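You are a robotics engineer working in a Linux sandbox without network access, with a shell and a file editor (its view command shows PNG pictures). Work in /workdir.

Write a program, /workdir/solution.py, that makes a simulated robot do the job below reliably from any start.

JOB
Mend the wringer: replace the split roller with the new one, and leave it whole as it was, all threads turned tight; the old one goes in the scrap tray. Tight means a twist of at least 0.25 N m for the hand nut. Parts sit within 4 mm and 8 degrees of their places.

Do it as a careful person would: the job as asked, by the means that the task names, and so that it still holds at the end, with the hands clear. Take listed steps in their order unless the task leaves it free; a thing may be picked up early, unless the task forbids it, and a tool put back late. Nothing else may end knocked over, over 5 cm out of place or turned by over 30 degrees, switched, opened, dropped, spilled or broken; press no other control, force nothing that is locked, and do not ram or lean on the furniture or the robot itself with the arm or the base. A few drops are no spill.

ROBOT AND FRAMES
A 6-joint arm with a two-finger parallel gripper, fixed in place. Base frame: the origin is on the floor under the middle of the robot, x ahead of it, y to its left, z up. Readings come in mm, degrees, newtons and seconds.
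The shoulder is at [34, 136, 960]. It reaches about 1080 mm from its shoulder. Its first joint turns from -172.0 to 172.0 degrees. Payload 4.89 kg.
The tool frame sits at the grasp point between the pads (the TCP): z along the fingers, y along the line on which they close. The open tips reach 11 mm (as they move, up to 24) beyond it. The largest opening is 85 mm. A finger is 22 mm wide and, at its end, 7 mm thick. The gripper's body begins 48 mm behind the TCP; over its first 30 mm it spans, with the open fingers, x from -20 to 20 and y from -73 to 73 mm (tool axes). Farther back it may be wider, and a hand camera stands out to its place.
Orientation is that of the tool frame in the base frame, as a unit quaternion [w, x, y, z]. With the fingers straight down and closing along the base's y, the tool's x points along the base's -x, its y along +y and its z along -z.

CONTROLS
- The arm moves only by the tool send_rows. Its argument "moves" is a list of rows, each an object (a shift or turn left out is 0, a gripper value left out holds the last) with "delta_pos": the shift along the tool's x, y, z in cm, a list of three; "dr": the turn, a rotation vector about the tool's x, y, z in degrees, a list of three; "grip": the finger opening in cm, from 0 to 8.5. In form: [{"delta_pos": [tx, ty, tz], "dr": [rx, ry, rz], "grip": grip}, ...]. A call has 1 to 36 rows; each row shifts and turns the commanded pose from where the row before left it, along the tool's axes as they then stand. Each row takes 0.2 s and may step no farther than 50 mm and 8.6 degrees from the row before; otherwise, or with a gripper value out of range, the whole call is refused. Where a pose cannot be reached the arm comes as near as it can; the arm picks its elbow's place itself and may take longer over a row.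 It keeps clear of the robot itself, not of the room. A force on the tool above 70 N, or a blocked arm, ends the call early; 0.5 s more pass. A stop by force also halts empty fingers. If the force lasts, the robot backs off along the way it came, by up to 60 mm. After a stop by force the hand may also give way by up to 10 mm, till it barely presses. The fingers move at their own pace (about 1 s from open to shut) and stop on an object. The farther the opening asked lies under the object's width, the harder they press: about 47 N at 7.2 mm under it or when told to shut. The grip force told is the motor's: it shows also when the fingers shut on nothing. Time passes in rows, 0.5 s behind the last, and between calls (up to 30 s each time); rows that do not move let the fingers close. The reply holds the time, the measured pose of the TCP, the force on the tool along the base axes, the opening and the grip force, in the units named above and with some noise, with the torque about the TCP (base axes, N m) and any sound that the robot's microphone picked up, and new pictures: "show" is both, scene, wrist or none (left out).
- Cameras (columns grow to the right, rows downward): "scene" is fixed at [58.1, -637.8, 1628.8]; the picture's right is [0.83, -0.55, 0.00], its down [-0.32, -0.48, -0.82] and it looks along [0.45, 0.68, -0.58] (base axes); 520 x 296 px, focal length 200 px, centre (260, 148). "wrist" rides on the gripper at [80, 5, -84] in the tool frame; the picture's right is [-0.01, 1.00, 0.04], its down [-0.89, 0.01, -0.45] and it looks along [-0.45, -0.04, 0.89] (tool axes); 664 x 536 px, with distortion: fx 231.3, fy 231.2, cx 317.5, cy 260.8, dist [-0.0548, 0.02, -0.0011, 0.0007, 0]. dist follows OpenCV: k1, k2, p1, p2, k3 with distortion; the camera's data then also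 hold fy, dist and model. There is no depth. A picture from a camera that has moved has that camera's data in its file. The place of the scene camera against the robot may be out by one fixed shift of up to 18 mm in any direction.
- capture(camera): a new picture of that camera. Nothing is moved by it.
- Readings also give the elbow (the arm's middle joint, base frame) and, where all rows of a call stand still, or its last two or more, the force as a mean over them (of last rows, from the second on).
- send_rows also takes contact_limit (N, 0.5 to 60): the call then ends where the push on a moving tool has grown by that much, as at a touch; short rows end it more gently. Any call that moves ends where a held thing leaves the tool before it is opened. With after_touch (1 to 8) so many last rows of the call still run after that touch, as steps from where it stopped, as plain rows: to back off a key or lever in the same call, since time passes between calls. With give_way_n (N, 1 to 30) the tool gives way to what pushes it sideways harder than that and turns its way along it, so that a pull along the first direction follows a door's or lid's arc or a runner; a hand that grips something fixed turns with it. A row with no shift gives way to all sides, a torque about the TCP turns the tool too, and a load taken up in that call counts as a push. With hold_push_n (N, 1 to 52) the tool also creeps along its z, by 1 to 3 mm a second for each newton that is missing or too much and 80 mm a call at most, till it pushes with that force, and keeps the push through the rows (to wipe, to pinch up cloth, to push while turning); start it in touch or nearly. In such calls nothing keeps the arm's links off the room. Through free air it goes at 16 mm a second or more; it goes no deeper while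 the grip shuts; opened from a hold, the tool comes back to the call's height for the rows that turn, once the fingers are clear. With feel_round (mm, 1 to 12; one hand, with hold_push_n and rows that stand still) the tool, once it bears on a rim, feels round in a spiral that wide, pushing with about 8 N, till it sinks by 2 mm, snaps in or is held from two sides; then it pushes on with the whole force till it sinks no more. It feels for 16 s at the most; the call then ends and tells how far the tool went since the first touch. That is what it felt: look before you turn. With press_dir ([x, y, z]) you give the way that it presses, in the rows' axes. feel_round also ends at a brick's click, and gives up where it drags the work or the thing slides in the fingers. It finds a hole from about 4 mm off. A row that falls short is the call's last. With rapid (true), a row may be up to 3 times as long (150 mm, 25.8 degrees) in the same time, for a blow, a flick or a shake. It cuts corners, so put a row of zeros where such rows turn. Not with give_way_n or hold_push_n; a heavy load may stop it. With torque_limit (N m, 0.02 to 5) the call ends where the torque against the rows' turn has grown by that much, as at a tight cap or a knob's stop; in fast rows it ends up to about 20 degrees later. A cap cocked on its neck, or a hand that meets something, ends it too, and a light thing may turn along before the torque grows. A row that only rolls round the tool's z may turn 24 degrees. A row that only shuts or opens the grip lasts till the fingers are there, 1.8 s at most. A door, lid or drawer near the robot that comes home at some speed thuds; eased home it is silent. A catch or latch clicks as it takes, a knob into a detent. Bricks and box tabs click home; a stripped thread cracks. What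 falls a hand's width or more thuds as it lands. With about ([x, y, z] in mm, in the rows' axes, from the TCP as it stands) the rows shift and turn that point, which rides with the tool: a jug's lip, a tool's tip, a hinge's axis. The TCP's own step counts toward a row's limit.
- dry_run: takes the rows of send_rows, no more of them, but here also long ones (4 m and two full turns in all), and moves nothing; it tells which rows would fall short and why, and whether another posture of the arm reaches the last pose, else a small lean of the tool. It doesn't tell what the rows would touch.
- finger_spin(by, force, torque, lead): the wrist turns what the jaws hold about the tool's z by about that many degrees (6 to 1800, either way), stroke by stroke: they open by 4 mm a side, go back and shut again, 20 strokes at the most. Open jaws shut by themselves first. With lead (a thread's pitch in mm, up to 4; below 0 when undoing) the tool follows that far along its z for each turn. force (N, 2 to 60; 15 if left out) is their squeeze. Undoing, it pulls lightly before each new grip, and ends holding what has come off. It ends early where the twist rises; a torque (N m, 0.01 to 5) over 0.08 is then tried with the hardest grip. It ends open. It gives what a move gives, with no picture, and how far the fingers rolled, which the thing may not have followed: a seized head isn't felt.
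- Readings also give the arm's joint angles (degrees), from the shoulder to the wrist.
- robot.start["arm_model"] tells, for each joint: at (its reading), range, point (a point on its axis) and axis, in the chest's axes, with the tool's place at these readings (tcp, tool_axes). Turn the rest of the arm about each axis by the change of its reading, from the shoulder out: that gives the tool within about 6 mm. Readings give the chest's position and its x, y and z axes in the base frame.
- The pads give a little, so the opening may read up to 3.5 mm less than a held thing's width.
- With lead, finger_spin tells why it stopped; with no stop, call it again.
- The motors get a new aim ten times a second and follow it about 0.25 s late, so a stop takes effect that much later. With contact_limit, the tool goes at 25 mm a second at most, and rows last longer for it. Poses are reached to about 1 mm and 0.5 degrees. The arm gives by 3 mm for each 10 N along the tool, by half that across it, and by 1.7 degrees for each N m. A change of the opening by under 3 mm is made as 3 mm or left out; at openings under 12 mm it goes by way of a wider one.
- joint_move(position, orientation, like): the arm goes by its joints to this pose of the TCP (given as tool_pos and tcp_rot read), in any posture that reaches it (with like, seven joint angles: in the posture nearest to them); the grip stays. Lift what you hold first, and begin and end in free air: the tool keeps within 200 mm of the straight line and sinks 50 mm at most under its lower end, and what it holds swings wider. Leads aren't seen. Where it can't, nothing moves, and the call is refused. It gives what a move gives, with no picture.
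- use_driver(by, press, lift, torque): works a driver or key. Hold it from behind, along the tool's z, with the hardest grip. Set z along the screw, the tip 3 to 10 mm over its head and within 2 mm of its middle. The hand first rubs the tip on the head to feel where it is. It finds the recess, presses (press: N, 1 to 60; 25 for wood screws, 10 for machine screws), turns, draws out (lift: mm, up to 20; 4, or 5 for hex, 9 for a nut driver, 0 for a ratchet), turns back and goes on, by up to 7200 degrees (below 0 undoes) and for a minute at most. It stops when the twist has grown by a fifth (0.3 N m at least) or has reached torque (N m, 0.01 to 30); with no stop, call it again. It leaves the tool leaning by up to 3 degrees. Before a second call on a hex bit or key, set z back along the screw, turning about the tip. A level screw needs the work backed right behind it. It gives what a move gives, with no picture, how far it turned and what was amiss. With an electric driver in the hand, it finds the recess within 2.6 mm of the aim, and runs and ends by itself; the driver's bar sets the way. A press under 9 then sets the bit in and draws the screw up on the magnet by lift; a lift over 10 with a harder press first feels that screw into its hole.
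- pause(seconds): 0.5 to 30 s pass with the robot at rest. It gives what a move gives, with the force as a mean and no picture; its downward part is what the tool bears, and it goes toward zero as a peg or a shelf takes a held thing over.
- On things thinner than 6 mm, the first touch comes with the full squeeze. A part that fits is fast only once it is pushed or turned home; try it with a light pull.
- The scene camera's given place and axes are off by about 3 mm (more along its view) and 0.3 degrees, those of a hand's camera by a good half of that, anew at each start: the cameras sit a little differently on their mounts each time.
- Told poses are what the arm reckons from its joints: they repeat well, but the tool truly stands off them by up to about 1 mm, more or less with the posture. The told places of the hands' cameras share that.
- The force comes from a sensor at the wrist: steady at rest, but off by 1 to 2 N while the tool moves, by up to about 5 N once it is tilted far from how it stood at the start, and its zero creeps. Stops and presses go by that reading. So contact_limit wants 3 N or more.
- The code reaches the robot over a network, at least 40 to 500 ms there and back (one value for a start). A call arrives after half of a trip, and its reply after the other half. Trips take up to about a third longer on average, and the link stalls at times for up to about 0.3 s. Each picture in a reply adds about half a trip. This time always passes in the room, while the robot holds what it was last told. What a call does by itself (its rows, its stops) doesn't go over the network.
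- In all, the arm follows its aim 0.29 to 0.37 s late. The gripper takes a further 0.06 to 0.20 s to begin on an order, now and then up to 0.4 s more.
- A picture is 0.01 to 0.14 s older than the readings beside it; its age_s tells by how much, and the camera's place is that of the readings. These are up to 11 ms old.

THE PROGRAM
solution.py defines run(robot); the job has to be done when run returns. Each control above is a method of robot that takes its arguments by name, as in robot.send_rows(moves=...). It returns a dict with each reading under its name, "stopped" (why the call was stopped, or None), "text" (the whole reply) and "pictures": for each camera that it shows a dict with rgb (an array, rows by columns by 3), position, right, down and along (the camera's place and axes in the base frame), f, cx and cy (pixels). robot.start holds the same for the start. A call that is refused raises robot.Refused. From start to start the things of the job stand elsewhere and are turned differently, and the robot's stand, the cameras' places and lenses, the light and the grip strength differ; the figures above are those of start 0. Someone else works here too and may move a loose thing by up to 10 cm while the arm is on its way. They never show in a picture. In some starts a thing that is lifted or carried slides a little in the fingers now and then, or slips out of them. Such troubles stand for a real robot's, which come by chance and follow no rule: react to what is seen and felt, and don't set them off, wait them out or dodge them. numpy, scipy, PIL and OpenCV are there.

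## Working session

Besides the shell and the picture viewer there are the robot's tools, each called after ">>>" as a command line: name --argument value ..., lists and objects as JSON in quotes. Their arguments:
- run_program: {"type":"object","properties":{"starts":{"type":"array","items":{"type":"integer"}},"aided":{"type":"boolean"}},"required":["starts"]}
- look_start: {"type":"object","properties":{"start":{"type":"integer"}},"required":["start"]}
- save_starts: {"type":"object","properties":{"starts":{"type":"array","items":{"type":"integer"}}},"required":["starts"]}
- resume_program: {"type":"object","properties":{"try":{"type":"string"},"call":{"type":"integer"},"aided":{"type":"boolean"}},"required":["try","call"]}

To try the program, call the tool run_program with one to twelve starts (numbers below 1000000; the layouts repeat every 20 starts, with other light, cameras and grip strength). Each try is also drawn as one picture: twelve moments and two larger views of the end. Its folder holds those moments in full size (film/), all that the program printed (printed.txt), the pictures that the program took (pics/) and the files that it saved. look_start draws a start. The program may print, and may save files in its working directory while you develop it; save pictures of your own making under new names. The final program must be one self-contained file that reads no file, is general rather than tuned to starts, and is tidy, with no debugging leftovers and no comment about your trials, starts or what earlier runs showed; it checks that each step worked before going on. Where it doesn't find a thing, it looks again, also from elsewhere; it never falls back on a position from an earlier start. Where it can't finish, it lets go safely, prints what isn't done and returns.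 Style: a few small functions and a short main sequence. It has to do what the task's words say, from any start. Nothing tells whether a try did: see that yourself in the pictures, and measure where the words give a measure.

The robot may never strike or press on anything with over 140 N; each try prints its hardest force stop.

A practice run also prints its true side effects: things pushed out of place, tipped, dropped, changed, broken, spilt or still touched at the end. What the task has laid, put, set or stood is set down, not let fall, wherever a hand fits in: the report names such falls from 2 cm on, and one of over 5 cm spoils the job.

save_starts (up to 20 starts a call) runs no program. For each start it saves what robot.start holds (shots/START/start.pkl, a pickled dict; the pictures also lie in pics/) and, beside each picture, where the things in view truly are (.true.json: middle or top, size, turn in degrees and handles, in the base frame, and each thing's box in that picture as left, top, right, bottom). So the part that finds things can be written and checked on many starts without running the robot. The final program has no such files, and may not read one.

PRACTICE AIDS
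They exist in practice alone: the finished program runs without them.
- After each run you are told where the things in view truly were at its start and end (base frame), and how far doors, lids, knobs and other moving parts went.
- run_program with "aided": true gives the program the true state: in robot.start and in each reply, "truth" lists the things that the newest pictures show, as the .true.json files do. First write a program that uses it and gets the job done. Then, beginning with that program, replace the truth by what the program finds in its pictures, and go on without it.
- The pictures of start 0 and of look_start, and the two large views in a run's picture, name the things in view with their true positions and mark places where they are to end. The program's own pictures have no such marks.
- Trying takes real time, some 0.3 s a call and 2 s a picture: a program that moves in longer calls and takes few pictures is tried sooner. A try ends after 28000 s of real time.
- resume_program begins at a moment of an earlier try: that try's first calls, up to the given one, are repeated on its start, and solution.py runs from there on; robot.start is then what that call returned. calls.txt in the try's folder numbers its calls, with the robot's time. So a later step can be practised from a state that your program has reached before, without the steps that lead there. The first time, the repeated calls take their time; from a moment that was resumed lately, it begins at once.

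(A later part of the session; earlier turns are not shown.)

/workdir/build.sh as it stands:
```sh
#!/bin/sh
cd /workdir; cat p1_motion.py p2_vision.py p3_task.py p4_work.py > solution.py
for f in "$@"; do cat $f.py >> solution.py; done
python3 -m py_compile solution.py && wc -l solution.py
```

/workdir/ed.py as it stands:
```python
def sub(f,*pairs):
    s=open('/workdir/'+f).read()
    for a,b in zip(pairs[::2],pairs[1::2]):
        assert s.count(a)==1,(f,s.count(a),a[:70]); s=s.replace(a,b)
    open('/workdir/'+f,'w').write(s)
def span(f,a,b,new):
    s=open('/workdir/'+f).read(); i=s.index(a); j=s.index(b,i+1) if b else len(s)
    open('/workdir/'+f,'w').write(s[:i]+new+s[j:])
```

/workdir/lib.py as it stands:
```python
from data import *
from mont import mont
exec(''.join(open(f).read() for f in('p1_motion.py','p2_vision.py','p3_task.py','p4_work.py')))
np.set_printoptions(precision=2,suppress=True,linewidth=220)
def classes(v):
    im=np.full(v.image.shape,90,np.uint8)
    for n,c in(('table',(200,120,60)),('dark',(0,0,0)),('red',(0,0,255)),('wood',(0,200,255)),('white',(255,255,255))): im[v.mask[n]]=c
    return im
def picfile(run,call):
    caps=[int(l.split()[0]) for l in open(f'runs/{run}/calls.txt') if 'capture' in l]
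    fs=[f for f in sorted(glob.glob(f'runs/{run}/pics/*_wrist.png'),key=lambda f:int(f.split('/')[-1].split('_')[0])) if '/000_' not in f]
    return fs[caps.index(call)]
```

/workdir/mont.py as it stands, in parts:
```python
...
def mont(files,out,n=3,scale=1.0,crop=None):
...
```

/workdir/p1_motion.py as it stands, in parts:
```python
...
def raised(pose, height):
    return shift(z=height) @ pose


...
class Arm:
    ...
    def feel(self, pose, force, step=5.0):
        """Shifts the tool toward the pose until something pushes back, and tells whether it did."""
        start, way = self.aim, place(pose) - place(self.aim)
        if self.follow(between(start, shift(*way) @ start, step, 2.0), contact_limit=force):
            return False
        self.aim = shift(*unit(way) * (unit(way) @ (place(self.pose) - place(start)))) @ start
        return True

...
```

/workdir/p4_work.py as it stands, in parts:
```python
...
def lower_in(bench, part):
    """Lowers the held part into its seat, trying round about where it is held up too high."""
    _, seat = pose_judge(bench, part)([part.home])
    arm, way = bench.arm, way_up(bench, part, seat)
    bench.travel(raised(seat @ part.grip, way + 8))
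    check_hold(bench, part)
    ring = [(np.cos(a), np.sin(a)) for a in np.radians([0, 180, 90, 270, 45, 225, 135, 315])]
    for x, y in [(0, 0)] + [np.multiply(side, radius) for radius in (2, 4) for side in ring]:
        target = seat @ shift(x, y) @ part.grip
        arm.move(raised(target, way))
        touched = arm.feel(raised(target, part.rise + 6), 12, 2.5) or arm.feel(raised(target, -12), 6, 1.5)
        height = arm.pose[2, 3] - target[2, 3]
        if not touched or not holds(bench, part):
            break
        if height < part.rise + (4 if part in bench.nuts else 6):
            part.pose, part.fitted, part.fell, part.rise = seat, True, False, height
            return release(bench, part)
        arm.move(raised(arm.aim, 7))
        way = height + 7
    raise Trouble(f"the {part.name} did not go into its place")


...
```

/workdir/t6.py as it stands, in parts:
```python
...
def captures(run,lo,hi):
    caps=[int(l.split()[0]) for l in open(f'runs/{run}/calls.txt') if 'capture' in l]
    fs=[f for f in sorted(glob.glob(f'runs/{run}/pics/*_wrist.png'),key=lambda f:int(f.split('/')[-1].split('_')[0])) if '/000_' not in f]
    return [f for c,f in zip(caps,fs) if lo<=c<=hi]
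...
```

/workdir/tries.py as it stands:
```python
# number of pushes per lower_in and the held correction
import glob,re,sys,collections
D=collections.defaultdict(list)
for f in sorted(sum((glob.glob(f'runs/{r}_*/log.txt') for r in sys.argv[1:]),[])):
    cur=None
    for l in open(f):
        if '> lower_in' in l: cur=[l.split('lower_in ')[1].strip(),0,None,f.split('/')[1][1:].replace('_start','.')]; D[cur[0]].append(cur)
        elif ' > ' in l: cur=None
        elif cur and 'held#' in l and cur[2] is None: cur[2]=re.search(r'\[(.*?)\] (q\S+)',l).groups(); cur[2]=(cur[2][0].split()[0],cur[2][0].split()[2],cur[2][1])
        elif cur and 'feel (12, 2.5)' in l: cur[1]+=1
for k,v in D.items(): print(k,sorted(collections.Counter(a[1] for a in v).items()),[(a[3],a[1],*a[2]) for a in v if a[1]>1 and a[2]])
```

View /workdir/v/a.png

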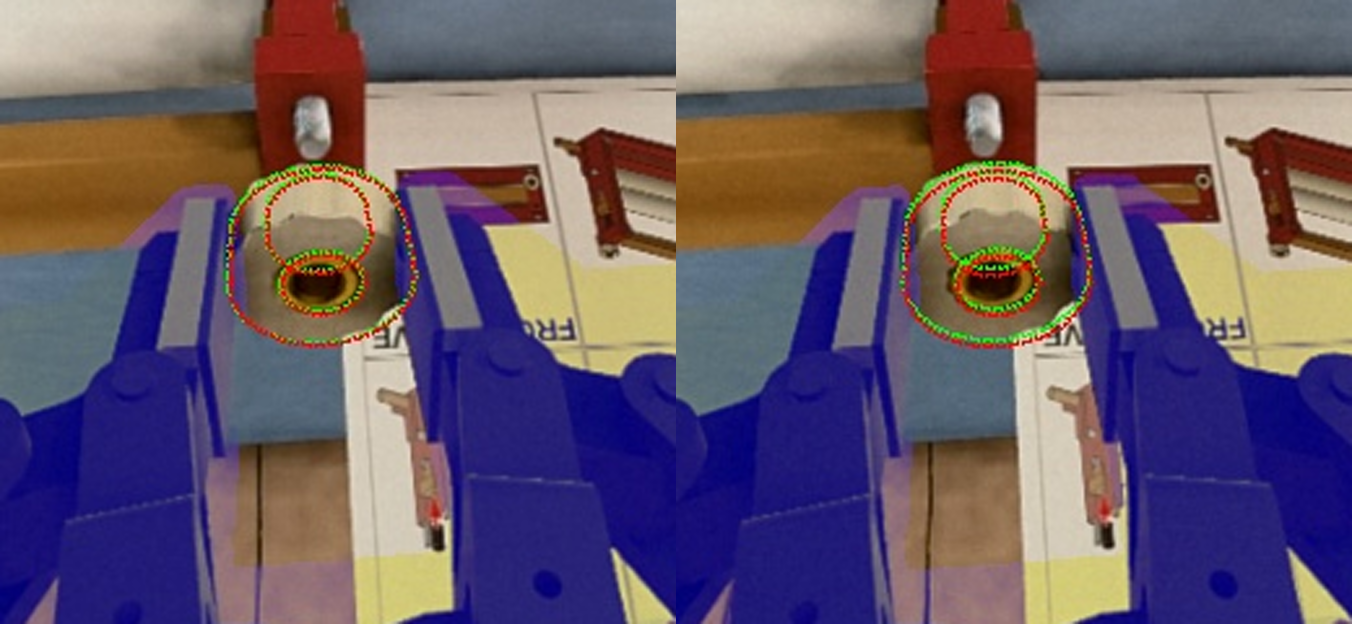

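```bash
cd /workdir && python3 - <<'E'
from ed import *
sub('p4_work.py','''        touched = arm.feel(raised(target, part.rise + 6), 12, 2.5) or arm.feel(raised(target, -12), 6, 1.5)
''','''        touched = arm.feel(raised(target, -14), 12, 2)
''')
E
sed -i "s/'feel (12, 2.5)' in l/'feel (12, 2' in l/" tries.py; ./build.sh dbg
```

```text
1357 solution.py
```

>>> run_program --starts '[395,344,366,361,316,323,329,396,214,373,375,385]' --aided true

```text
start 395: the program ran to its end; ended at 952 s after 386 calls; force stops 0; side effects: none; picture: runs/033_start395/film.png
truly, at the start (base frame, mm): new roller middle [721.0, 110.0, 784.0], turned -154.0 degrees; bearing block middle [786.0, 59.0, 913.0], turned -87.0 degrees; pressure spring middle [786.0, 59.0, 944.0], turned -87.0 degrees; bearing block middle [801.0, -205.0, 913.0], turned -87.0 degrees; top bar middle [793.0, -73.0, 971.0], turned -87.0 degrees; hand nut middle [759.0, 57.0, 992.0], turned -136.0 degrees; hand nut middle [827.0, -204.0, 993.0], turned -56.0 degrees; split roller middle [793.0, -73.0, 882.0], turned -87.0 degrees; wring scrap top [742.0, -508.0, 766.0], turned -65.0 degrees
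truly, at the end (base frame, mm): new roller middle [794.0, -75.0, 882.0], turned -87.0 degrees; bearing block middle [786.0, 58.0, 913.0], turned -87.0 degrees; bearing block middle [801.0, -206.0, 913.0], turned -87.0 degrees; top bar middle [793.0, -73.0, 971.0], turned -87.0 degrees; hand nut middle [759.0, 57.0, 991.0], turned -179.0 degrees; hand nut middle [827.0, -204.0, 991.0], turned -14.0 degrees; split roller middle [747.0, -503.0, 788.0], turned 26.0 degrees; wring scrap top [743.0, -508.0, 766.0], turned -65.0 degrees; wringer crank middle [794.0, -87.0, 835.0], turned to 0.0 degrees (shut 0.0, open 360.0)
truly, parts that move: wringer crank turns from 0 (shut) to 360 (open) degrees: 0 at the start, 0 to 0 on the way, 0 at the end
Trouble: a move was stopped (stopped in row 4: the held thing left the tool; the commanded pose is now the measured one)
The wringer is mended.

start 344: the program ran to its end; ended at 1005 s after 364 calls; force stops 0; side effects: none; picture: runs/033_start344/film.png
truly, at the start (base frame, mm): new roller middle [502.0, -470.0, 791.0], turned 38.0 degrees; bearing block middle [703.0, -430.0, 913.0], turned -134.0 degrees; bearing block middle [532.0, -610.0, 913.0], turned -134.0 degrees; pressure spring middle [532.0, -610.0, 942.0], turned -134.0 degrees; top bar middle [618.0, -520.0, 967.0], turned -134.0 degrees; hand nut middle [685.0, -413.0, 987.0], turned -103.0 degrees; hand nut middle [550.0, -627.0, 986.0], turned -134.0 degrees; split roller middle [618.0, -520.0, 884.0], turned -134.0 degrees; wring scrap top [402.0, -843.0, 775.0], turned -146.0 degrees
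truly, at the end (base frame, mm): new roller middle [616.0, -520.0, 884.0], turned 46.0 degrees; bearing block middle [704.0, -430.0, 913.0], turned -134.0 degrees; bearing block middle [532.0, -610.0, 913.0], turned -134.0 degrees; top bar middle [619.0, -520.0, 967.0], turned -134.0 degrees; hand nut middle [685.0, -413.0, 986.0], turned 130.0 degrees; hand nut middle [550.0, -627.0, 986.0], turned 119.0 degrees; split roller middle [396.0, -839.0, 795.0], turned 124.0 degrees; wring scrap top [403.0, -843.0, 775.0], turned -146.0 degrees; wringer crank middle [609.0, -529.0, 840.0], turned to 0.0 degrees (shut 0.0, open 360.0); scrap tray middle [403.0, -843.0, 785.0], turned -146.0 degrees
truly, parts that move: wringer crank turns from 0 (shut) to 360 (open) degrees: 0 at the start, 0 to 0 on the way, 0 at the end
The wringer is mended.

start 366: the program ran to its end; ended at 1758 s after 642 calls; force stops 0; side effects: none; picture: runs/033_start366/film.png
truly, at the start (base frame, mm): new roller middle [611.0, -463.0, 745.0], turned -58.0 degrees; bearing block middle [593.0, -590.0, 860.0], turned -149.0 degrees; pressure spring middle [593.0, -590.0, 888.0], turned -149.0 degrees; top bar middle [493.0, -651.0, 912.0], turned -149.0 degrees; hand nut middle [581.0, -570.0, 932.0], turned -172.0 degrees; split roller middle [493.0, -651.0, 833.0], turned -149.0 degrees; wring scrap top [109.0, -806.0, 729.0], turned -148.0 degrees
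truly, at the end (base frame, mm): new roller middle [491.0, -652.0, 833.0], turned -148.0 degrees; bearing block middle [594.0, -589.0, 860.0], turned -149.0 degrees; pressure spring middle [593.0, -588.0, 888.0], turned 4.0 degrees; bearing block middle [392.0, -713.0, 860.0], turned -149.0 degrees; pressure spring middle [392.0, -714.0, 888.0], turned -149.0 degrees; top bar middle [492.0, -652.0, 912.0], turned -149.0 degrees; hand nut middle [581.0, -570.0, 929.0], turned -98.0 degrees; split roller middle [111.0, -810.0, 748.0], turned -58.0 degrees; wring scrap top [110.0, -807.0, 729.0], turned -148.0 degrees; wringer crank middle [483.0, -658.0, 790.0], turned to 0.0 degrees (shut 0.0, open 360.0)
truly, parts that move: wringer crank turns from 0 (shut) to 360 (open) degrees: 0 at the start, 0 to 0 on the way, 0 at the end
Trouble: a move was stopped (stopped in row 4: the held thing left the tool; the commanded pose is now the measured one)
Trouble: the spring is no longer where it was seen
The wringer is mended.

start 361: the program ran to its end; ended at 1115 s after 452 calls; force stops 0; side effects: none; picture: runs/033_start361/film.png
truly, at the start (base frame, mm): new roller middle [788.0, -407.0, 716.0], turned 124.0 degrees; bearing block middle [637.0, -644.0, 822.0], turned -126.0 degrees; pressure spring middle [637.0, -644.0, 847.0], turned -126.0 degrees; top bar middle [700.0, -556.0, 869.0], turned -126.0 degrees; hand nut middle [746.0, -455.0, 886.0], turned -157.0 degrees; hand nut middle [655.0, -657.0, 887.0], turned 119.0 degrees; split roller middle [700.0, -556.0, 797.0], turned -126.0 degrees; wring scrap top [542.0, -889.0, 701.0], turned -140.0 degrees
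truly, at the end (base frame, mm): new roller middle [700.0, -557.0, 797.0], turned 54.0 degrees; bearing block middle [637.0, -645.0, 822.0], turned -126.0 degrees; top bar middle [701.0, -556.0, 869.0], turned -126.0 degrees; hand nut middle [746.0, -455.0, 886.0], turned -133.0 degrees; hand nut middle [655.0, -657.0, 885.0], turned 163.0 degrees; split roller middle [537.0, -885.0, 719.0], turned 130.0 degrees; wring scrap top [542.0, -889.0, 701.0], turned -140.0 degrees; wringer crank middle [694.0, -565.0, 758.0], turned to 0.0 degrees (shut 0.0, open 360.0)
truly, parts that move: wringer crank turns from 0 (shut) to 360 (open) degrees: 0 at the start, 0 to 0 on the way, 0 at the end
Trouble: a move was stopped (stopped in row 5: the held thing left the tool; the commanded pose is now the measured one)
The wringer is mended.

start 316: the program ran to its end; ended at 938 s after 348 calls; force stops 0; side effects: none; picture: runs/033_start316/film.png
truly, at the start (base frame, mm): new roller middle [851.0, -469.0, 719.0], turned -42.0 degrees; bearing block middle [560.0, -659.0, 828.0], turned -149.0 degrees; bearing block middle [369.0, -773.0, 828.0], turned -149.0 degrees; pressure spring middle [369.0, -773.0, 854.0], turned -149.0 degrees; top bar middle [464.0, -716.0, 877.0], turned -149.0 degrees; hand nut middle [548.0, -640.0, 894.0], turned -10.0 degrees; hand nut middle [381.0, -792.0, 893.0], turned -28.0 degrees; split roller middle [464.0, -716.0, 802.0], turned -149.0 degrees; wring scrap top [184.0, -915.0, 704.0], turned -135.0 degrees
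truly, at the end (base frame, mm): new roller middle [464.0, -717.0, 802.0], turned -149.0 degrees; bearing block middle [369.0, -773.0, 828.0], turned -149.0 degrees; top bar middle [464.0, -716.0, 877.0], turned -149.0 degrees; hand nut middle [548.0, -640.0, 893.0], turned 74.0 degrees; hand nut middle [381.0, -792.0, 893.0], turned 127.0 degrees; split roller middle [171.0, -919.0, 723.0], turned 136.0 degrees; wring scrap top [184.0, -915.0, 704.0], turned -135.0 degrees; wringer crank middle [455.0, -722.0, 762.0], turned to 0.0 degrees (shut 0.0, open 360.0); scrap tray middle [184.0, -915.0, 714.0], turned -135.0 degrees
truly, parts that move: wringer crank turns from 0 (shut) to 360 (open) degrees: 0 at the start, 0 to 0 on the way, 0 at the end
The wringer is mended.

start 323: the program ran to its end; ended at 856 s after 320 calls; force stops 0; side effects: wring bridge was dropped, not set down; picture: runs/033_start323/film.png
truly, at the start (base frame, mm): new roller middle [473.0, -597.0, 736.0], turned -21.0 degrees; bearing block middle [526.0, -691.0, 849.0], turned -148.0 degrees; bearing block middle [329.0, -814.0, 849.0], turned -148.0 degrees; top bar middle [428.0, -753.0, 900.0], turned -148.0 degrees; hand nut middle [514.0, -672.0, 919.0], turned 110.0 degrees; hand nut middle [342.0, -834.0, 918.0], turned -148.0 degrees; split roller middle [428.0, -753.0, 822.0], turned -148.0 degrees; wring scrap top [208.0, -977.0, 720.0], turned -148.0 degrees
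truly, at the end (base frame, mm): new roller middle [473.0, -597.0, 736.0], turned -21.0 degrees; bearing block middle [526.0, -691.0, 849.0], turned -148.0 degrees; pressure spring middle [526.0, -691.0, 876.0], turned -148.0 degrees; bearing block middle [329.0, -814.0, 849.0], turned -148.0 degrees; pressure spring middle [329.0, -814.0, 876.0], turned -148.0 degrees; top bar middle [428.0, -752.0, 900.0], turned -148.0 degrees; hand nut middle [505.0, -517.0, 725.0], turned -44.0 degrees; hand nut middle [251.0, -716.0, 725.0], turned 19.0 degrees; split roller middle [428.0, -753.0, 822.0], turned -148.0 degrees; wring scrap top [208.0, -977.0, 720.0], turned -148.0 degrees; wringer crank middle [418.0, -759.0, 781.0], turned to 0.0 degrees (shut 0.0, open 360.0)
truly, parts that move: wringer crank turns from 0 (shut) to 360 (open) degrees: 0 at the start, 0 to 0 on the way, 0 at the end
Trouble: a move was stopped (stopped in row 4: the held thing left the tool; the commanded pose is now the measured one)
Trouble: a place can't be looked at
Trouble: a place can't be looked at
Trouble: a place can't be looked at
Trouble: a place can't be looked at
Trouble: a place can't be looked at
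Stopped, as the top bar could not be dealt with. Not done: take off the top bar, take off the bearing block, take off the bearing block, scrap the split roller, put in the new roller, put in the bearing block, put in the bearing block, put in the top bar, put in the hand nut, put in the hand nut, tighten the hand nut, tighten the hand nut.

start 329: the program ran to its end; ended at 1224 s after 447 calls; force stops 0; side effects: wring nut0 was dropped, not set down; picture: runs/033_start329/film.png
truly, at the start (base frame, mm): new roller middle [621.0, -307.0, 811.0], turned -55.0 degrees; bearing block middle [582.0, -462.0, 932.0], turned -133.0 degrees; bearing block middle [412.0, -642.0, 932.0], turned -133.0 degrees; pressure spring middle [412.0, -642.0, 961.0], turned -133.0 degrees; top bar middle [497.0, -552.0, 986.0], turned -133.0 degrees; hand nut middle [564.0, -445.0, 1006.0], turned -112.0 degrees; hand nut middle [430.0, -659.0, 1005.0], turned 86.0 degrees; split roller middle [497.0, -552.0, 903.0], turned -133.0 degrees; wring scrap top [292.0, -864.0, 794.0], turned -134.0 degrees
truly, at the end (base frame, mm): new roller middle [496.0, -553.0, 903.0], turned -133.0 degrees; bearing block middle [582.0, -462.0, 932.0], turned -133.0 degrees; bearing block middle [412.0, -642.0, 932.0], turned -133.0 degrees; pressure spring middle [412.0, -642.0, 961.0], turned -133.0 degrees; top bar middle [497.0, -553.0, 986.0], turned -133.0 degrees; hand nut middle [430.0, -659.0, 1012.0], turned -51.0 degrees; split roller middle [292.0, -862.0, 814.0], turned -44.0 degrees; wring scrap top [292.0, -864.0, 794.0], turned -134.0 degrees; scrap tray middle [292.0, -864.0, 805.0], turned -134.0 degrees
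truly, parts that move: wringer crank turns from 0 (shut) to 360 (open) degrees: 0 at the start, 0 to 0 on the way, 0 at the end
Trouble: the bearing block did not come up
Trouble: a move was stopped (stopped in row 12: the held thing left the tool; the commanded pose is now the measured one)
Trouble: the fingers missed the hand nut
Trouble: the hand nut was not found
Trouble: the hand nut was not found
Trouble: the hand nut was not found
Trouble: the hand nut was not found
Stopped, as the hand nut could not be dealt with. Not done: put in the hand nut, tighten the hand nut, tighten the hand nut.

start 396: the program ran to its end; ended at 1049 s after 440 calls; force stops 0; side effects: none; picture: runs/033_start396/film.png
truly, at the start (base frame, mm): new roller middle [851.0, -468.0, 719.0], turned -42.0 degrees; bearing block middle [560.0, -659.0, 828.0], turned -149.0 degrees; pressure spring middle [560.0, -659.0, 854.0], turned -149.0 degrees; top bar middle [465.0, -716.0, 877.0], turned -149.0 degrees; hand nut middle [548.0, -639.0, 894.0], turned -10.0 degrees; split roller middle [465.0, -716.0, 802.0], turned -149.0 degrees
truly, at the end (base frame, mm): new roller middle [463.0, -716.0, 802.0], turned -149.0 degrees; bearing block middle [560.0, -659.0, 828.0], turned -149.0 degrees; bearing block middle [369.0, -773.0, 828.0], turned -149.0 degrees; top bar middle [465.0, -716.0, 877.0], turned -149.0 degrees; hand nut middle [548.0, -639.0, 893.0], turned 86.0 degrees; hand nut middle [381.0, -792.0, 893.0], turned 121.0 degrees; split roller middle [185.0, -903.0, 723.0], turned 136.0 degrees; wring scrap top [185.0, -915.0, 704.0], turned -135.0 degrees; wringer crank middle [455.0, -721.0, 762.0], turned to 0.0 degrees (shut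 0.0, open 360.0); scrap tray middle [185.0, -915.0, 714.0], turned -135.0 degrees
truly, parts that move: wringer crank turns from 0 (shut) to 360 (open) degrees: 0 at the start, 0 to 0 on the way, 0 at the end
Trouble: the new roller did not go into its place
Trouble: the top bar did not come up
The wringer is mended.

start 214: the program ran to its end; ended at 831 s after 374 calls; force stops 0; side effects: none; picture: runs/033_start214/film.png
truly, at the start (base frame, mm): new roller middle [689.0, -399.0, 700.0], turned 148.0 degrees; bearing block middle [601.0, -463.0, 804.0], turned -139.0 degrees; bearing block middle [441.0, -605.0, 804.0], turned -139.0 degrees; pressure spring middle [441.0, -605.0, 830.0], turned -139.0 degrees; top bar middle [521.0, -534.0, 851.0], turned -139.0 degrees; hand nut middle [587.0, -447.0, 867.0], turned -139.0 degrees; hand nut middle [455.0, -621.0, 869.0], turned -155.0 degrees; split roller middle [521.0, -534.0, 780.0], turned -139.0 degrees; wring scrap top [375.0, -759.0, 685.0], turned -129.0 degrees
truly, at the end (base frame, mm): new roller middle [520.0, -536.0, 779.0], turned 41.0 degrees; bearing block middle [601.0, -463.0, 804.0], turned -139.0 degrees; bearing block middle [440.0, -605.0, 804.0], turned -139.0 degrees; top bar middle [520.0, -535.0, 851.0], turned -139.0 degrees; hand nut middle [587.0, -447.0, 867.0], turned 55.0 degrees; hand nut middle [791.0, -844.0, 690.0], turned 92.0 degrees; split roller middle [380.0, -759.0, 703.0], turned -39.0 degrees; wring scrap top [375.0, -759.0, 685.0], turned -129.0 degrees; wringer crank middle [513.0, -541.0, 741.0], turned to 0.0 degrees (shut 0.0, open 360.0)
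truly, parts that move: wringer crank turns from 0 (shut) to 360 (open) degrees: 0 at the start, 0 to 0 on the way, 0 at the end
Trouble: the fingers missed the hand nut
Trouble: the fingers missed the hand nut
Trouble: the fingers missed the hand nut
Trouble: the fingers missed the hand nut
Trouble: the fingers missed the hand nut
Trouble: the fingers missed the hand nut
Stopped, as the hand nut could not be dealt with. Not done: tighten the hand nut.

start 373: the program ran to its end; ended at 894 s after 343 calls; force stops 0; side effects: none; picture: runs/033_start373/film.png
truly, at the start (base frame, mm): new roller middle [874.0, -149.0, 822.0], turned -26.0 degrees; bearing block middle [783.0, -318.0, 945.0], turned -128.0 degrees; bearing block middle [616.0, -530.0, 945.0], turned -128.0 degrees; pressure spring middle [616.0, -530.0, 977.0], turned -128.0 degrees; top bar middle [699.0, -424.0, 1004.0], turned -128.0 degrees; hand nut middle [761.0, -301.0, 1024.0], turned -128.0 degrees; hand nut middle [637.0, -547.0, 1024.0], turned -128.0 degrees; split roller middle [699.0, -424.0, 914.0], turned -128.0 degrees; wring scrap top [558.0, -717.0, 795.0], turned -136.0 degrees
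truly, at the end (base frame, mm): new roller middle [698.0, -425.0, 914.0], turned -128.0 degrees; bearing block middle [783.0, -318.0, 945.0], turned -128.0 degrees; bearing block middle [615.0, -531.0, 945.0], turned -128.0 degrees; top bar middle [700.0, -425.0, 1004.0], turned -128.0 degrees; hand nut middle [761.0, -301.0, 1024.0], turned -179.0 degrees; hand nut middle [637.0, -547.0, 1024.0], turned -129.0 degrees; split roller middle [562.0, -718.0, 818.0], turned -46.0 degrees; wring scrap top [559.0, -717.0, 795.0], turned -136.0 degrees; wringer crank middle [691.0, -435.0, 866.0], turned to 0.0 degrees (shut 0.0, open 360.0); scrap tray middle [559.0, -717.0, 807.0], turned -136.0 degrees
truly, parts that move: wringer crank turns from 0 (shut) to 360 (open) degrees: 0 at the start, 0 to 0 on the way, 0 at the end
The wringer is mended.

start 375: the program ran to its end; ended at 1047 s after 379 calls; force stops 0; side effects: none; picture: runs/033_start375/film.png
truly, at the start (base frame, mm): new roller middle [721.0, 110.0, 784.0], turned -154.0 degrees; bearing block middle [786.0, 59.0, 913.0], turned -87.0 degrees; bearing block middle [801.0, -205.0, 913.0], turned -87.0 degrees; top bar middle [793.0, -73.0, 971.0], turned -87.0 degrees; hand nut middle [759.0, 57.0, 992.0], turned -136.0 degrees; hand nut middle [827.0, -204.0, 993.0], turned -56.0 degrees; split roller middle [793.0, -73.0, 882.0], turned -87.0 degrees; wring scrap top [742.0, -508.0, 766.0], turned -65.0 degrees
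truly, at the end (base frame, mm): new roller middle [794.0, -75.0, 882.0], turned -87.0 degrees; bearing block middle [786.0, 58.0, 913.0], turned -87.0 degrees; bearing block middle [801.0, -206.0, 913.0], turned -87.0 degrees; top bar middle [793.0, -74.0, 971.0], turned -87.0 degrees; hand nut middle [759.0, 57.0, 991.0], turned -179.0 degrees; hand nut middle [827.0, -204.0, 991.0], turned -16.0 degrees; split roller middle [745.0, -505.0, 788.0], turned 25.0 degrees; wring scrap top [742.0, -508.0, 766.0], turned -65.0 degrees; wringer crank middle [794.0, -87.0, 835.0], turned to 0.0 degrees (shut 0.0, open 360.0)
truly, parts that move: wringer crank turns from 0 (shut) to 360 (open) degrees: 0 at the start, 0 to 0 on the way, 0 at the end
Trouble: something is in the way of the new roller
The wringer is mended.

start 385: the program ran to its end; ended at 869 s after 353 calls; force stops 0; side effects: none; picture: runs/033_start385/film.png
truly, at the start (base frame, mm): new roller middle [795.0, -99.0, 724.0], turned -124.0 degrees; bearing block middle [614.0, 57.0, 837.0], turned -96.0 degrees; pressure spring middle [614.0, 57.0, 864.0], turned -96.0 degrees; bearing block middle [588.0, -173.0, 837.0], turned -96.0 degrees; pressure spring middle [588.0, -173.0, 864.0], turned -96.0 degrees; top bar middle [601.0, -58.0, 888.0], turned -96.0 degrees; hand nut middle [591.0, 60.0, 905.0], turned -96.0 degrees; hand nut middle [611.0, -176.0, 905.0], turned -96.0 degrees; split roller middle [601.0, -58.0, 810.0], turned -96.0 degrees; wring scrap top [522.0, -358.0, 708.0], turned -67.0 degrees; roller cradle middle [604.0, 286.0, 717.0], turned 123.0 degrees
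truly, at the end (base frame, mm): new roller middle [601.0, -59.0, 810.0], turned -96.0 degrees; bearing block middle [615.0, 57.0, 837.0], turned -97.0 degrees; bearing block middle [587.0, -174.0, 837.0], turned -96.0 degrees; pressure spring middle [587.0, -174.0, 864.0], turned -97.0 degrees; top bar middle [602.0, -58.0, 888.0], turned -96.0 degrees; hand nut middle [591.0, 60.0, 905.0], turned 84.0 degrees; hand nut middle [611.0, -176.0, 905.0], turned 88.0 degrees; split roller middle [527.0, -356.0, 728.0], turned 23.0 degrees; wring scrap top [522.0, -358.0, 708.0], turned -67.0 degrees; wringer crank middle [600.0, -70.0, 769.0], turned to 0.0 degrees (shut 0.0, open 360.0); scrap tray middle [522.0, -358.0, 718.0], turned -67.0 degrees
truly, parts that move: wringer crank turns from 0 (shut) to 360 (open) degrees: 0 at the start, 0 to 0 on the way, 0 at the end
The wringer is mended.
```

```bash
cd /workdir; . ./sh.rc; n=$(grep -m1 TROUBLE runs/033_start214/log.txt | awk '{print $1}'); show 033_start214 $((n-75)) $((n+3)); echo ======; n=$(grep -m1 TROUBLE runs/033_start323/log.txt | awk '{print $1}'); show 033_start323 $((n-6)) $((n+45))
```

```text
 266 612 recognised#36 hand nut 1 of 1 [1.9 0.95] [ 339. -525. 682.] [0. 0 1.] hand nut err [-1.1 0.5 -8.1] yaw -22.9
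 266 612 grip [ 0 0. 27.3 0 0 0. ] tool z [ 0 0. -1.] [-75. 4. 480.] room 7
 268 616 feel (8,) False [ 0.1 -0.7 -0.1] [0.1 0 0.3] w 44.3
 271 620 feel (25,) False [ 0.1 -0.5 0 ] [-0.3 -0.6 -0.5] w 28.1
 271 620 > lower_in hand nut
 273 624 held#37 [ 0.9 1.3 -0.4 0.1 -0.4 0 ] q0.62 hand nut err [-1.4 0 -8.4] yaw -22.7
 273 624 held#38 [-0.1 1.3 6.5 0.2 0.5 0 ] q0.61 hand nut err [-0.6 -0.7 -9.5] yaw -22.7
 273 624 held#39 [-8.3 1.3 0.5 0.1 -0.6 0.2] q0.69 hand nut err [-1.9 0.6 -7.6] yaw -22.5
 273 624 held#40 [10. 1.2 -1.4 0.1 0.1 -0.2] q0.60 hand nut err [-0.7 -0.6 -9.4] yaw -22.9
 273 624 held#41 [ 1.9 1.2 -7.3 -0.1 -1.1 0 ] q0.63 hand nut err [-1.9 0.8 -7.3] yaw -22.7
 275 629 feel (12, 2) True [ 0.9 0.2 27. ] [-0.1 -0.4 0.3] w 28.1
 277 631 TEXT heard: thud
 277 631 grip [ 2.2 0 28.5 0 7. 0 ] tool z [ 0.08 -0.09 -0.99] [-43. 6. 466.] room 9
 279 636 recognised#42 hand nut 1 of 1 [1.9 0.97] [ 583. -310. 682.] [0. 0 1.] hand nut err [-1.2 0.2 -8. ] yaw -5.7
 279 636 grip [ 2.2 0 28.5 0 7. 0 ] tool z [ 0.07 -0.1 -0.99] [-43. 10. 464.] room 9
 281 640 feel (8,) False [ 0.2 -0.1 -0.1] [0.4 0.4 0.4] w 44.8
 284 644 feel (25,) False [ 0.2 0.1 -0.2] [ 0.7 0.2 -0.1] w 28.1
 284 644 > lower_in hand nut
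 286 648 held#43 [ 1.1 1.4 0.5 0.1 0.1 0 ] q0.55 hand nut err [-2. 0.9 -7.6] yaw -6.5
 286 648 held#44 [ 0.6 1.5 7. 0.3 1.2 0 ] q0.53 hand nut err [-1.1 -0.3 -9. ] yaw -6.6
 286 648 held#45 [ 0.2 0 0.8 0 0. 0 ] q0.05 hand nut err [-6.9 8.6 -8.5] yaw -6.5
 286 648 held#46 [ 9.8 1.5 -1.9 0.1 0.7 -0.3] q0.53 hand nut err [-1.3 -0.1 -8.7] yaw -6.8
 286 648 held#47 [ 1.5 1.3 -6.1 -0.1 -0.8 0 ] q0.52 hand nut err [-2.9 2. -6.3] yaw -6.5
 288 653 feel (12, 2) True [ 0 0 27.8] [0.2 0.4 0.9] w 28.1
 291 658 feel (12, 2) True [-0.6 -0.7 22. ] [0. 0.2 0.5] w 28.1
 293 660 > tighten hand nut
 295 669 feel (8,) False [ 0.1 -0.6 0.1] [ 0 -0.1 0.3] w 44.8
 327 765 STOP stopped in row 9: the torque grew by the amount asked; the commanded pose is now the measured one 27.5
 337 778 grip 44 44.3 [-0.1 0.2 -0.5] tq before 0.56
 338 779 > tighten hand nut
 340 784 feel (8,) False [ 0.7 -0.3 0 ] [ 0 -0.2 -0.2] w 44.3
 341 785 TROUBLE tighten the fingers missed the hand nut
 343 788 > tighten hand nut
======
 137 412 spot [ 175. -195. 0.]
 137 412 grip [-11.6 0 26.7 0 0 180. ] tool z [ 0 0 -1.] [-72. 76. 752.] room 11
 139 419 feel (8,) False [-0.8 0.3 -0.4] [-0.6 0.6 1.1] w 45.4
 141 424 feel (25,) False [-0.3 -0.2 -0.3] [-0.4 0.6 -2.4] w 29.5
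 141 424 > set_down top bar
 142 426 STOP stopped in row 4: the held thing left the tool; the commanded pose is now the measured one 22.0
 142 426 TROUBLE set_down a move was stopped (stopped in row 4: the held thing left the tool; the commanded pose is now the measured one)
 142 426 TROUBLE take_off a move was stopped (stopped in row 4: the held thing left the tool; the commanded pose is now the measured one)
 144 429 > take_off top bar
 148 436 recognised#3 top bar 2 of 3 [1.06 0.43] None
 152 445 recognised#4 top bar 2 of 2 [0.56 0.2 ] None
 156 456 recognised#5 top bar 2 of 0 [] None
 160 465 recognised#6 top bar 2 of 0 [] None
 164 475 recognised#7 top bar 2 of 2 [0.64 0.26] None
 168 487 recognised#8 top bar 2 of 0 [] None
 172 497 recognised#9 top bar 2 of 1 [0.74 0.16] None
 176 509 recognised#10 top bar 2 of 0 [] None
 176 509 TROUBLE find a place can't be looked at
 176 509 TROUBLE take_off a place can't be looked at
 178 514 > take_off top bar
 182 520 recognised#11 top bar 2 of 3 [0.99 0.41] None
 186 529 recognised#12 top bar 2 of 2 [0.55 0.15] None
```

```bash
cd /workdir && . ./sh.rc; n=$(grep -m1 TROUBLE runs/033_start329/log.txt | awk '{print $1}'); show 033_start329 $((n-4)) $((n+8)); echo ...; n=$(grep 'STOP.*row 12' runs/033_start329/log.txt | awk '{print $1}'); show 033_start329 $((n-3)) $((n+30)); echo ======; n=$(grep -m1 TROUBLE runs/033_start396/log.txt | awk '{print $1}'); show 033_start396 $((n-62)) $((n+20)) | awk 'NR<14 || NR>24'; echo; grep -h -B3 'STOP.*left the tool' runs/033_*/log.txt | grep -e '> ' -e STOP | cut -c1-60
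```

```text
 222 546 feel (8,) False [-0.1 -0.3 -0.3] [0.4 0.2 0.1] w 42.4
 225 551 STOP stopped in row 6: the held thing left the tool; the commanded pose is now the measured one 20.0
 225 551 feel (25,) True [ 0 -0.7 -0.4] [0.6 0 0. ] w 20.0
 227 553 grip [ -2.1 0 12.1 0 -10. 0 ] tool z [ 0.12 0.13 -0.98] [-66. 67. 631.] room 11
 229 567 feel (8,) False [-0.2 -0.1 0 ] [ 0.1 0 -0.1] w 58.0
 231 571 feel (12, 1) False [1.6 2. 0 ] [4.3 6.3 1.2] w 41.6
...
 284 704 feel (25,) False [ 0.4 -0.4 -0.3] [ 0.6 0.1 -1.2] w 32.4
 284 704 > lower_in hand nut
 285 707 STOP stopped in row 12: the held thing left the tool; the commanded pose is now the measured one 25.2
 285 707 TEXT heard: thud
 285 707 TROUBLE lower_in a move was stopped (stopped in row 12: the held thing left the tool; the commanded pose is now the measured one)
 286 708 TEXT heard: thud
 289 718 feel (8,) False [0. 0.1 0.6] [ 0.3 0.3 -0.3] w 49.2
 296 731 recognised#37 hand nut 2 of 31 [0.61 0.27] None
 300 745 recognised#38 hand nut 2 of 0 [] None
 304 760 recognised#39 hand nut 2 of 0 [] None
 308 773 recognised#40 hand nut 2 of 12 [0.36 0.01] None
 312 788 recognised#41 hand nut 2 of 0 [] None
======
 179 415 feel (8,) False [-0.4 -1.2 -0.7] [ 0.3 -0.2 -0.3] w 63.1
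 180 415 recognised#17 new roller 1 of 1 [1.86 0.93] [ 851. -469. 720.] [0. 0 1.] new roller err [-0.3 -1.1 1.1] yaw -0.6
 180 415 grip [ 0 0. 12.3 0 0 0. ] tool z [ 0.14 0.15 -0.98] [-42. 0 800.] room -1
 183 434 feel (8,) False [ 3.5 0 0.2] [ 0.1 0.1 -0.3] w 53.3
 186 438 feel (25,) False [3.5 0.5 0.5] [ 0.6 -0.3 -5.3] w 36.7
 186 438 > lower_in new roller
 188 445 held#18 [ 2.1 -0.9 1.2 0 3.3 0.5] q0.76 new roller err [-0.7 -1.9 4.5] yaw 1.0
 190 453 feel (12, 2) True [-0.3 -1. 86.8] [-1.5 -1.8 -7.2] w 36.5
 193 458 feel (12, 2) True [ 0.3 -1.2 87.1] [-0.5 -0.5 -3.4] w 36.5
 197 470 feel (12, 2) True [ 2.4 -0.9 25.3] [ 0.4 -4.6 -4.8] w 36.5
 200 474 feel (12, 2) True [ 1. -2.9 30.5] [-0.6 -2.2 -4.7] w 36.5
 203 479 feel (12, 2) True [ 0.7 -1.4 23.3] [ 0.1 -0.2 -2.1] w 36.5
 206 484 feel (12, 2) True [ 0.3 -2.3 21.3] [ 0.1 -4. -6.1] w 36.5
 240 534 TROUBLE lower_in the new roller did not go into its place
 241 539 feel (25,) False [-0.5 -1.1 0.9] [ 0.2 -0.5 -5.6] w 36.5
 241 539 > set_down new roller
 243 546 held#19 [ 0.9 1. -5.2 0 -1.1 -0.6] q0.85 new roller err [-0.5 -0.7 -0.6] yaw -0.8
 245 548 feel (8,) False [-0.5 -0.8 -0.1] [ 0.2 0.2 -6.3] w 36.5
 246 555 feel (12, 1.5) True [-1.4 -0.3 11.7] [-0.6 0.4 -3.4] w 36.5
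 248 557 grip [ 0 0. 12.3 0 0 0. ] tool z [ 0.14 0.15 -0.98] [-42. 0 800.] room -1
 251 573 feel (8,) False [-1.6 -0.6 -2.5] [ 0.1 0.1 -0.8] w 63.6
 252 573 recognised#20 new roller 1 of 1 [1.89 0.96] [ 844. -475. 720.] [0. 0 1.] new roller err [-1.2 0 0.6] yaw -0.7
 252 573 grip [ 0 0. 12.3 0 0 0. ] tool z [ 0 0. -1.] [-40. 3. 807.] room -1
 255 589 feel (8,) False [-0.1 0.8 -0.7] [0.1 0.1 0.3] w 63.6
 256 589 recognised#21 new roller 1 of 1 [1.85 0.92] [ 844. -475. 720.] [0. 0 1.] new roller err [-1.2 -0.1 1.2] yaw -0.8
 256 589 grip [ 0 0. 12.3 0 0 0. ] tool z [ 0 0. -1.] [-40. 3. 807.] room -1
 259 608 feel (8,) False [ 0.1 2.1 -2.1] [ 0.1 0.2 -0.1] w 53.5

 141  424   > set_down top bar
 142  426    STOP stopped in row 4: the held thing left the 
 225  551   STOP stopped in row 6: the held thing left the t
 284  704   > lower_in hand nut
 285  707    STOP stopped in row 12: the held thing left the
 237  555   > lower_in hand nut
 238  557    STOP stopped in row 5: the held thing left the 
 224  557   > lower_in bearing block
 225  558    STOP stopped in row 4: the held thing left the 
 249  630   > lower_in top bar
 250  631    STOP stopped in row 4: the held thing left the 
 316  760   STOP stopped in row 6: the held thing left the t
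```

```bash
cd /workdir && python3 - <<'E'
from t6 import *
run='033_start329'
fs=captures(run,290,330); last=captures(run,440,460)
print(len(fs),last)
sc=sorted(glob.glob(f'runs/{run}/pics/*_scene.png'))[-1]
ims=[cv2.imread(f) for f in [fs[0],fs[1],fs[6],last[-1]]]
mont(ims,'v/a.png',2,1)
E
```

```text
18 ['runs/033_start329/pics/497_wrist.png', 'runs/033_start329/pics/499_wrist.png', 'runs/033_start329/pics/503_wrist.png']
```

View /workdir/v/a.png

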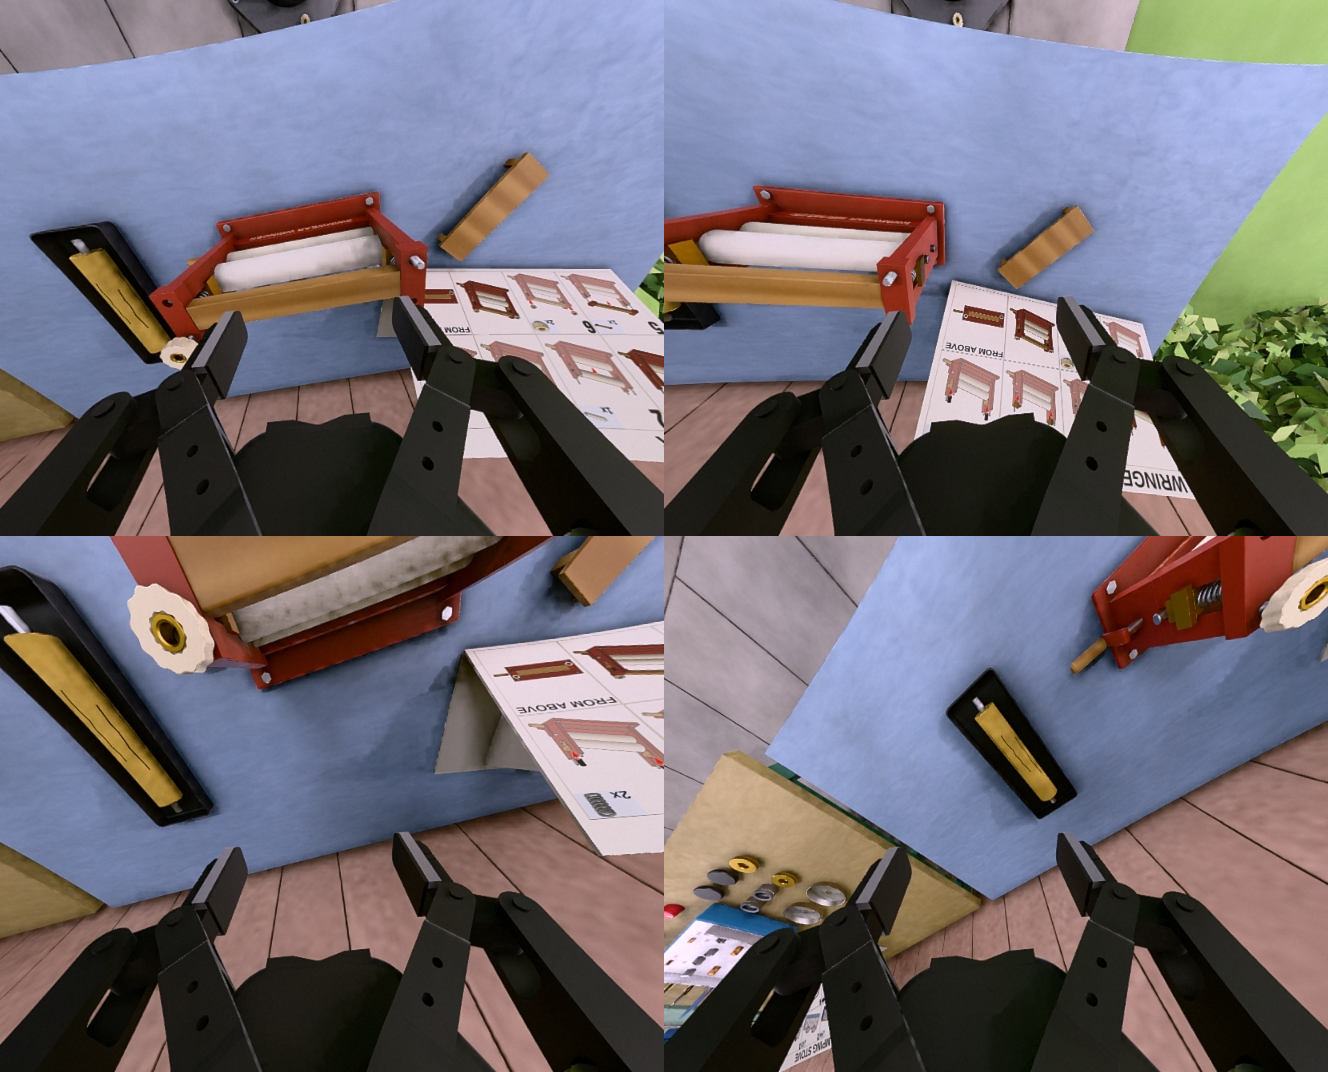

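```bash
cd /workdir; for r in 020_start7 020_start11; do grep -m3 -e STOP -e DROP -e drop runs/$r/log.txt | cut -c1-80; grep -m1 -A4 TROUBLE runs/$r/log.txt | grep -e recog -e find | cut -c1-100; done; cat xp.py x2.py plans.py mkres.py | cut -c1-200
```

```text
 104  279    DROP ('top bar', 1, 'up', 60) [ 24.87   0.   333.41]
 108  285    TROUBLE set_down a move was stopped (practice drop)
 108  285   TROUBLE take_off a move was stopped (practice drop)
 174  475    DROP ('new roller', 1, 'down', 30) [  2.36   0.   286.75]
 178  488    TROUBLE lower_in a move was stopped (practice drop)
 178  488   TROUBLE put_in a move was stopped (practice drop)
_PLANS = {393: ('bearing block', 3, 'up', 40), 556: ('bearing block', 2, 'down', 0), 206: ('bearing block', 4, 'up', 10), 150: ('hand nut', 3, 'up', 150), 190: ('bearing block', 3, 'up', 60), -3: ('be

# ================= practice drops: plan = (name, nth carry, phase, mm)
_follow = Arm.follow
def _dropping(s, poses, opening=None, **lim):
    b = _G.get('bench'); plan = _G.get('plan')
    if plan and b and b.held and not lim and len(poses) > 6 and b.held.name == plan[0] and (plan[0] != 'split roller' or plan[2] == 'up' or poses[-1][2, 3] < b.table + 150):
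        _G['carry'] = _G.get('carry', 0) + 1
        if _G['carry'] == plan[1]:
            if plan[2] == 'up': way = between(s.aim, raised(s.aim, plan[3]), 42, 8)
            else: way = poses + between(poses[-1], raised(poses[-1], plan[3] + .1), 42, 8)
            _log('DROP', plan, place(inverse(b.frame) @ way[-1]))
            _follow(s, way); _follow(s, [s.aim @ turn([1, 2, 0])] * 2); _follow(s, [s.aim] * 3, b.held.width + 6); s.grip(b.held.width - 7)
            s.stopped = 'practice drop'; s.aim = s.pose
            return False
    return _follow(s, poses, opening, **lim)
Arm.follow = _dropping
_run0 = _run
def _run(robot):
    _G['plan'] = _PLANS.get(round(robot.start['tool_pos'][0]))
    _run0(robot)
import pickle,sys
P=eval(sys.argv[1]); N={'n':'hand nut','b':'bearing block','t':'top bar','o':'split roller','r':'new roller'}
d={round(pickle.load(open(f'shots/{s}/start.pkl','rb'))['tool_pos'][0]):(N[p[0]],)+p[1:] for s,p in P.items()}
assert len(d)==len(P)
open('xp.py','w').write('_PLANS = %r\n'%d)
# mkres.py RUN CALL "python statements using bench" [extra module-level code] -> x3.py
import sys,base64
b=base64.b64encode(open(f'runs/{sys.argv[1]}/state{sys.argv[2]}.pkl','rb').read()).decode()
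open('x3.py','w').write(f'\n{sys.argv[4] if len(sys.argv)>4 else ""}\ndef _run(robot):\n    bench = _restore(robot, "{b}")\n    {sys.argv[3]}\n    withdraw(bench)\n')
```

```bash
cd /workdir; for r in 020_start7 020_start11; do n=$(grep -m1 TROUBLE runs/$r/log.txt | awk '{print $1}'); awk -v a=$n '$1>=a && $1<=a+10' runs/$r/log.txt | cut -c1-110; done; python3 - <<'E'
from t6 import *
ims=[]
for run,lo,hi in (('020_start7',109,115),('020_start11',179,192),('033_start323',144,148)):
    fs=captures(run,lo,hi); print(fs); ims+=[cv2.imread(f) for f in fs[:2]]
mont(ims,'v/a.png',2,0.8)
E
```

```text
 108  285    TROUBLE set_down a move was stopped (practice drop)
 108  285   TROUBLE take_off a move was stopped (practice drop)
 108  285  > free_hand top bar
 110  288  > take_off top bar
 114  296   spot [ -50. -225.    0.]
 114  296   grip [24.9  0.  26.4 -0.   0.   0. ] tool z [-0.  0. -1.] [-64. -98. 710.]
 116  304   feel (8,) False [ 0.  -0.2  0.5] [0.6 0.2 0.2] w 49.3
 117  305   TROUBLE take_off the fingers missed the top bar
 117  305  > free_hand top bar
 178  488    TROUBLE lower_in a move was stopped (practice drop)
 178  488   TROUBLE put_in a move was stopped (practice drop)
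 178  488  > free_hand new roller
 180  490  > put_in new roller
 180  490   grip [ -2.4   0.   13.4  -0.  -10.    0. ] tool z [ 0.04  0.17 -0.98] [-35.  68. 570.]
 182  499   feel (8,) True [1.3 0.  3.8] [ 0.6 -1.9  0.6] w 54.4
 182  499   TROUBLE put_in something is in the way of the new roller
 182  499  > free_hand new roller
 184  502  > put_in new roller
 184  502   > find new roller
 188  511    recognised#17 new roller 2 of 6 [1.01 0.48] None
['runs/020_start7/pics/145_wrist.png', 'runs/020_start7/pics/148_wrist.png']
['runs/020_start11/pics/229_wrist.png', 'runs/020_start11/pics/231_wrist.png', 'runs/020_start11/pics/233_wrist.png', 'runs/020_start11/pics/235_wrist.png']
['runs/033_start323/pics/185_wrist.png', 'runs/033_start323/pics/187_wrist.png']
```

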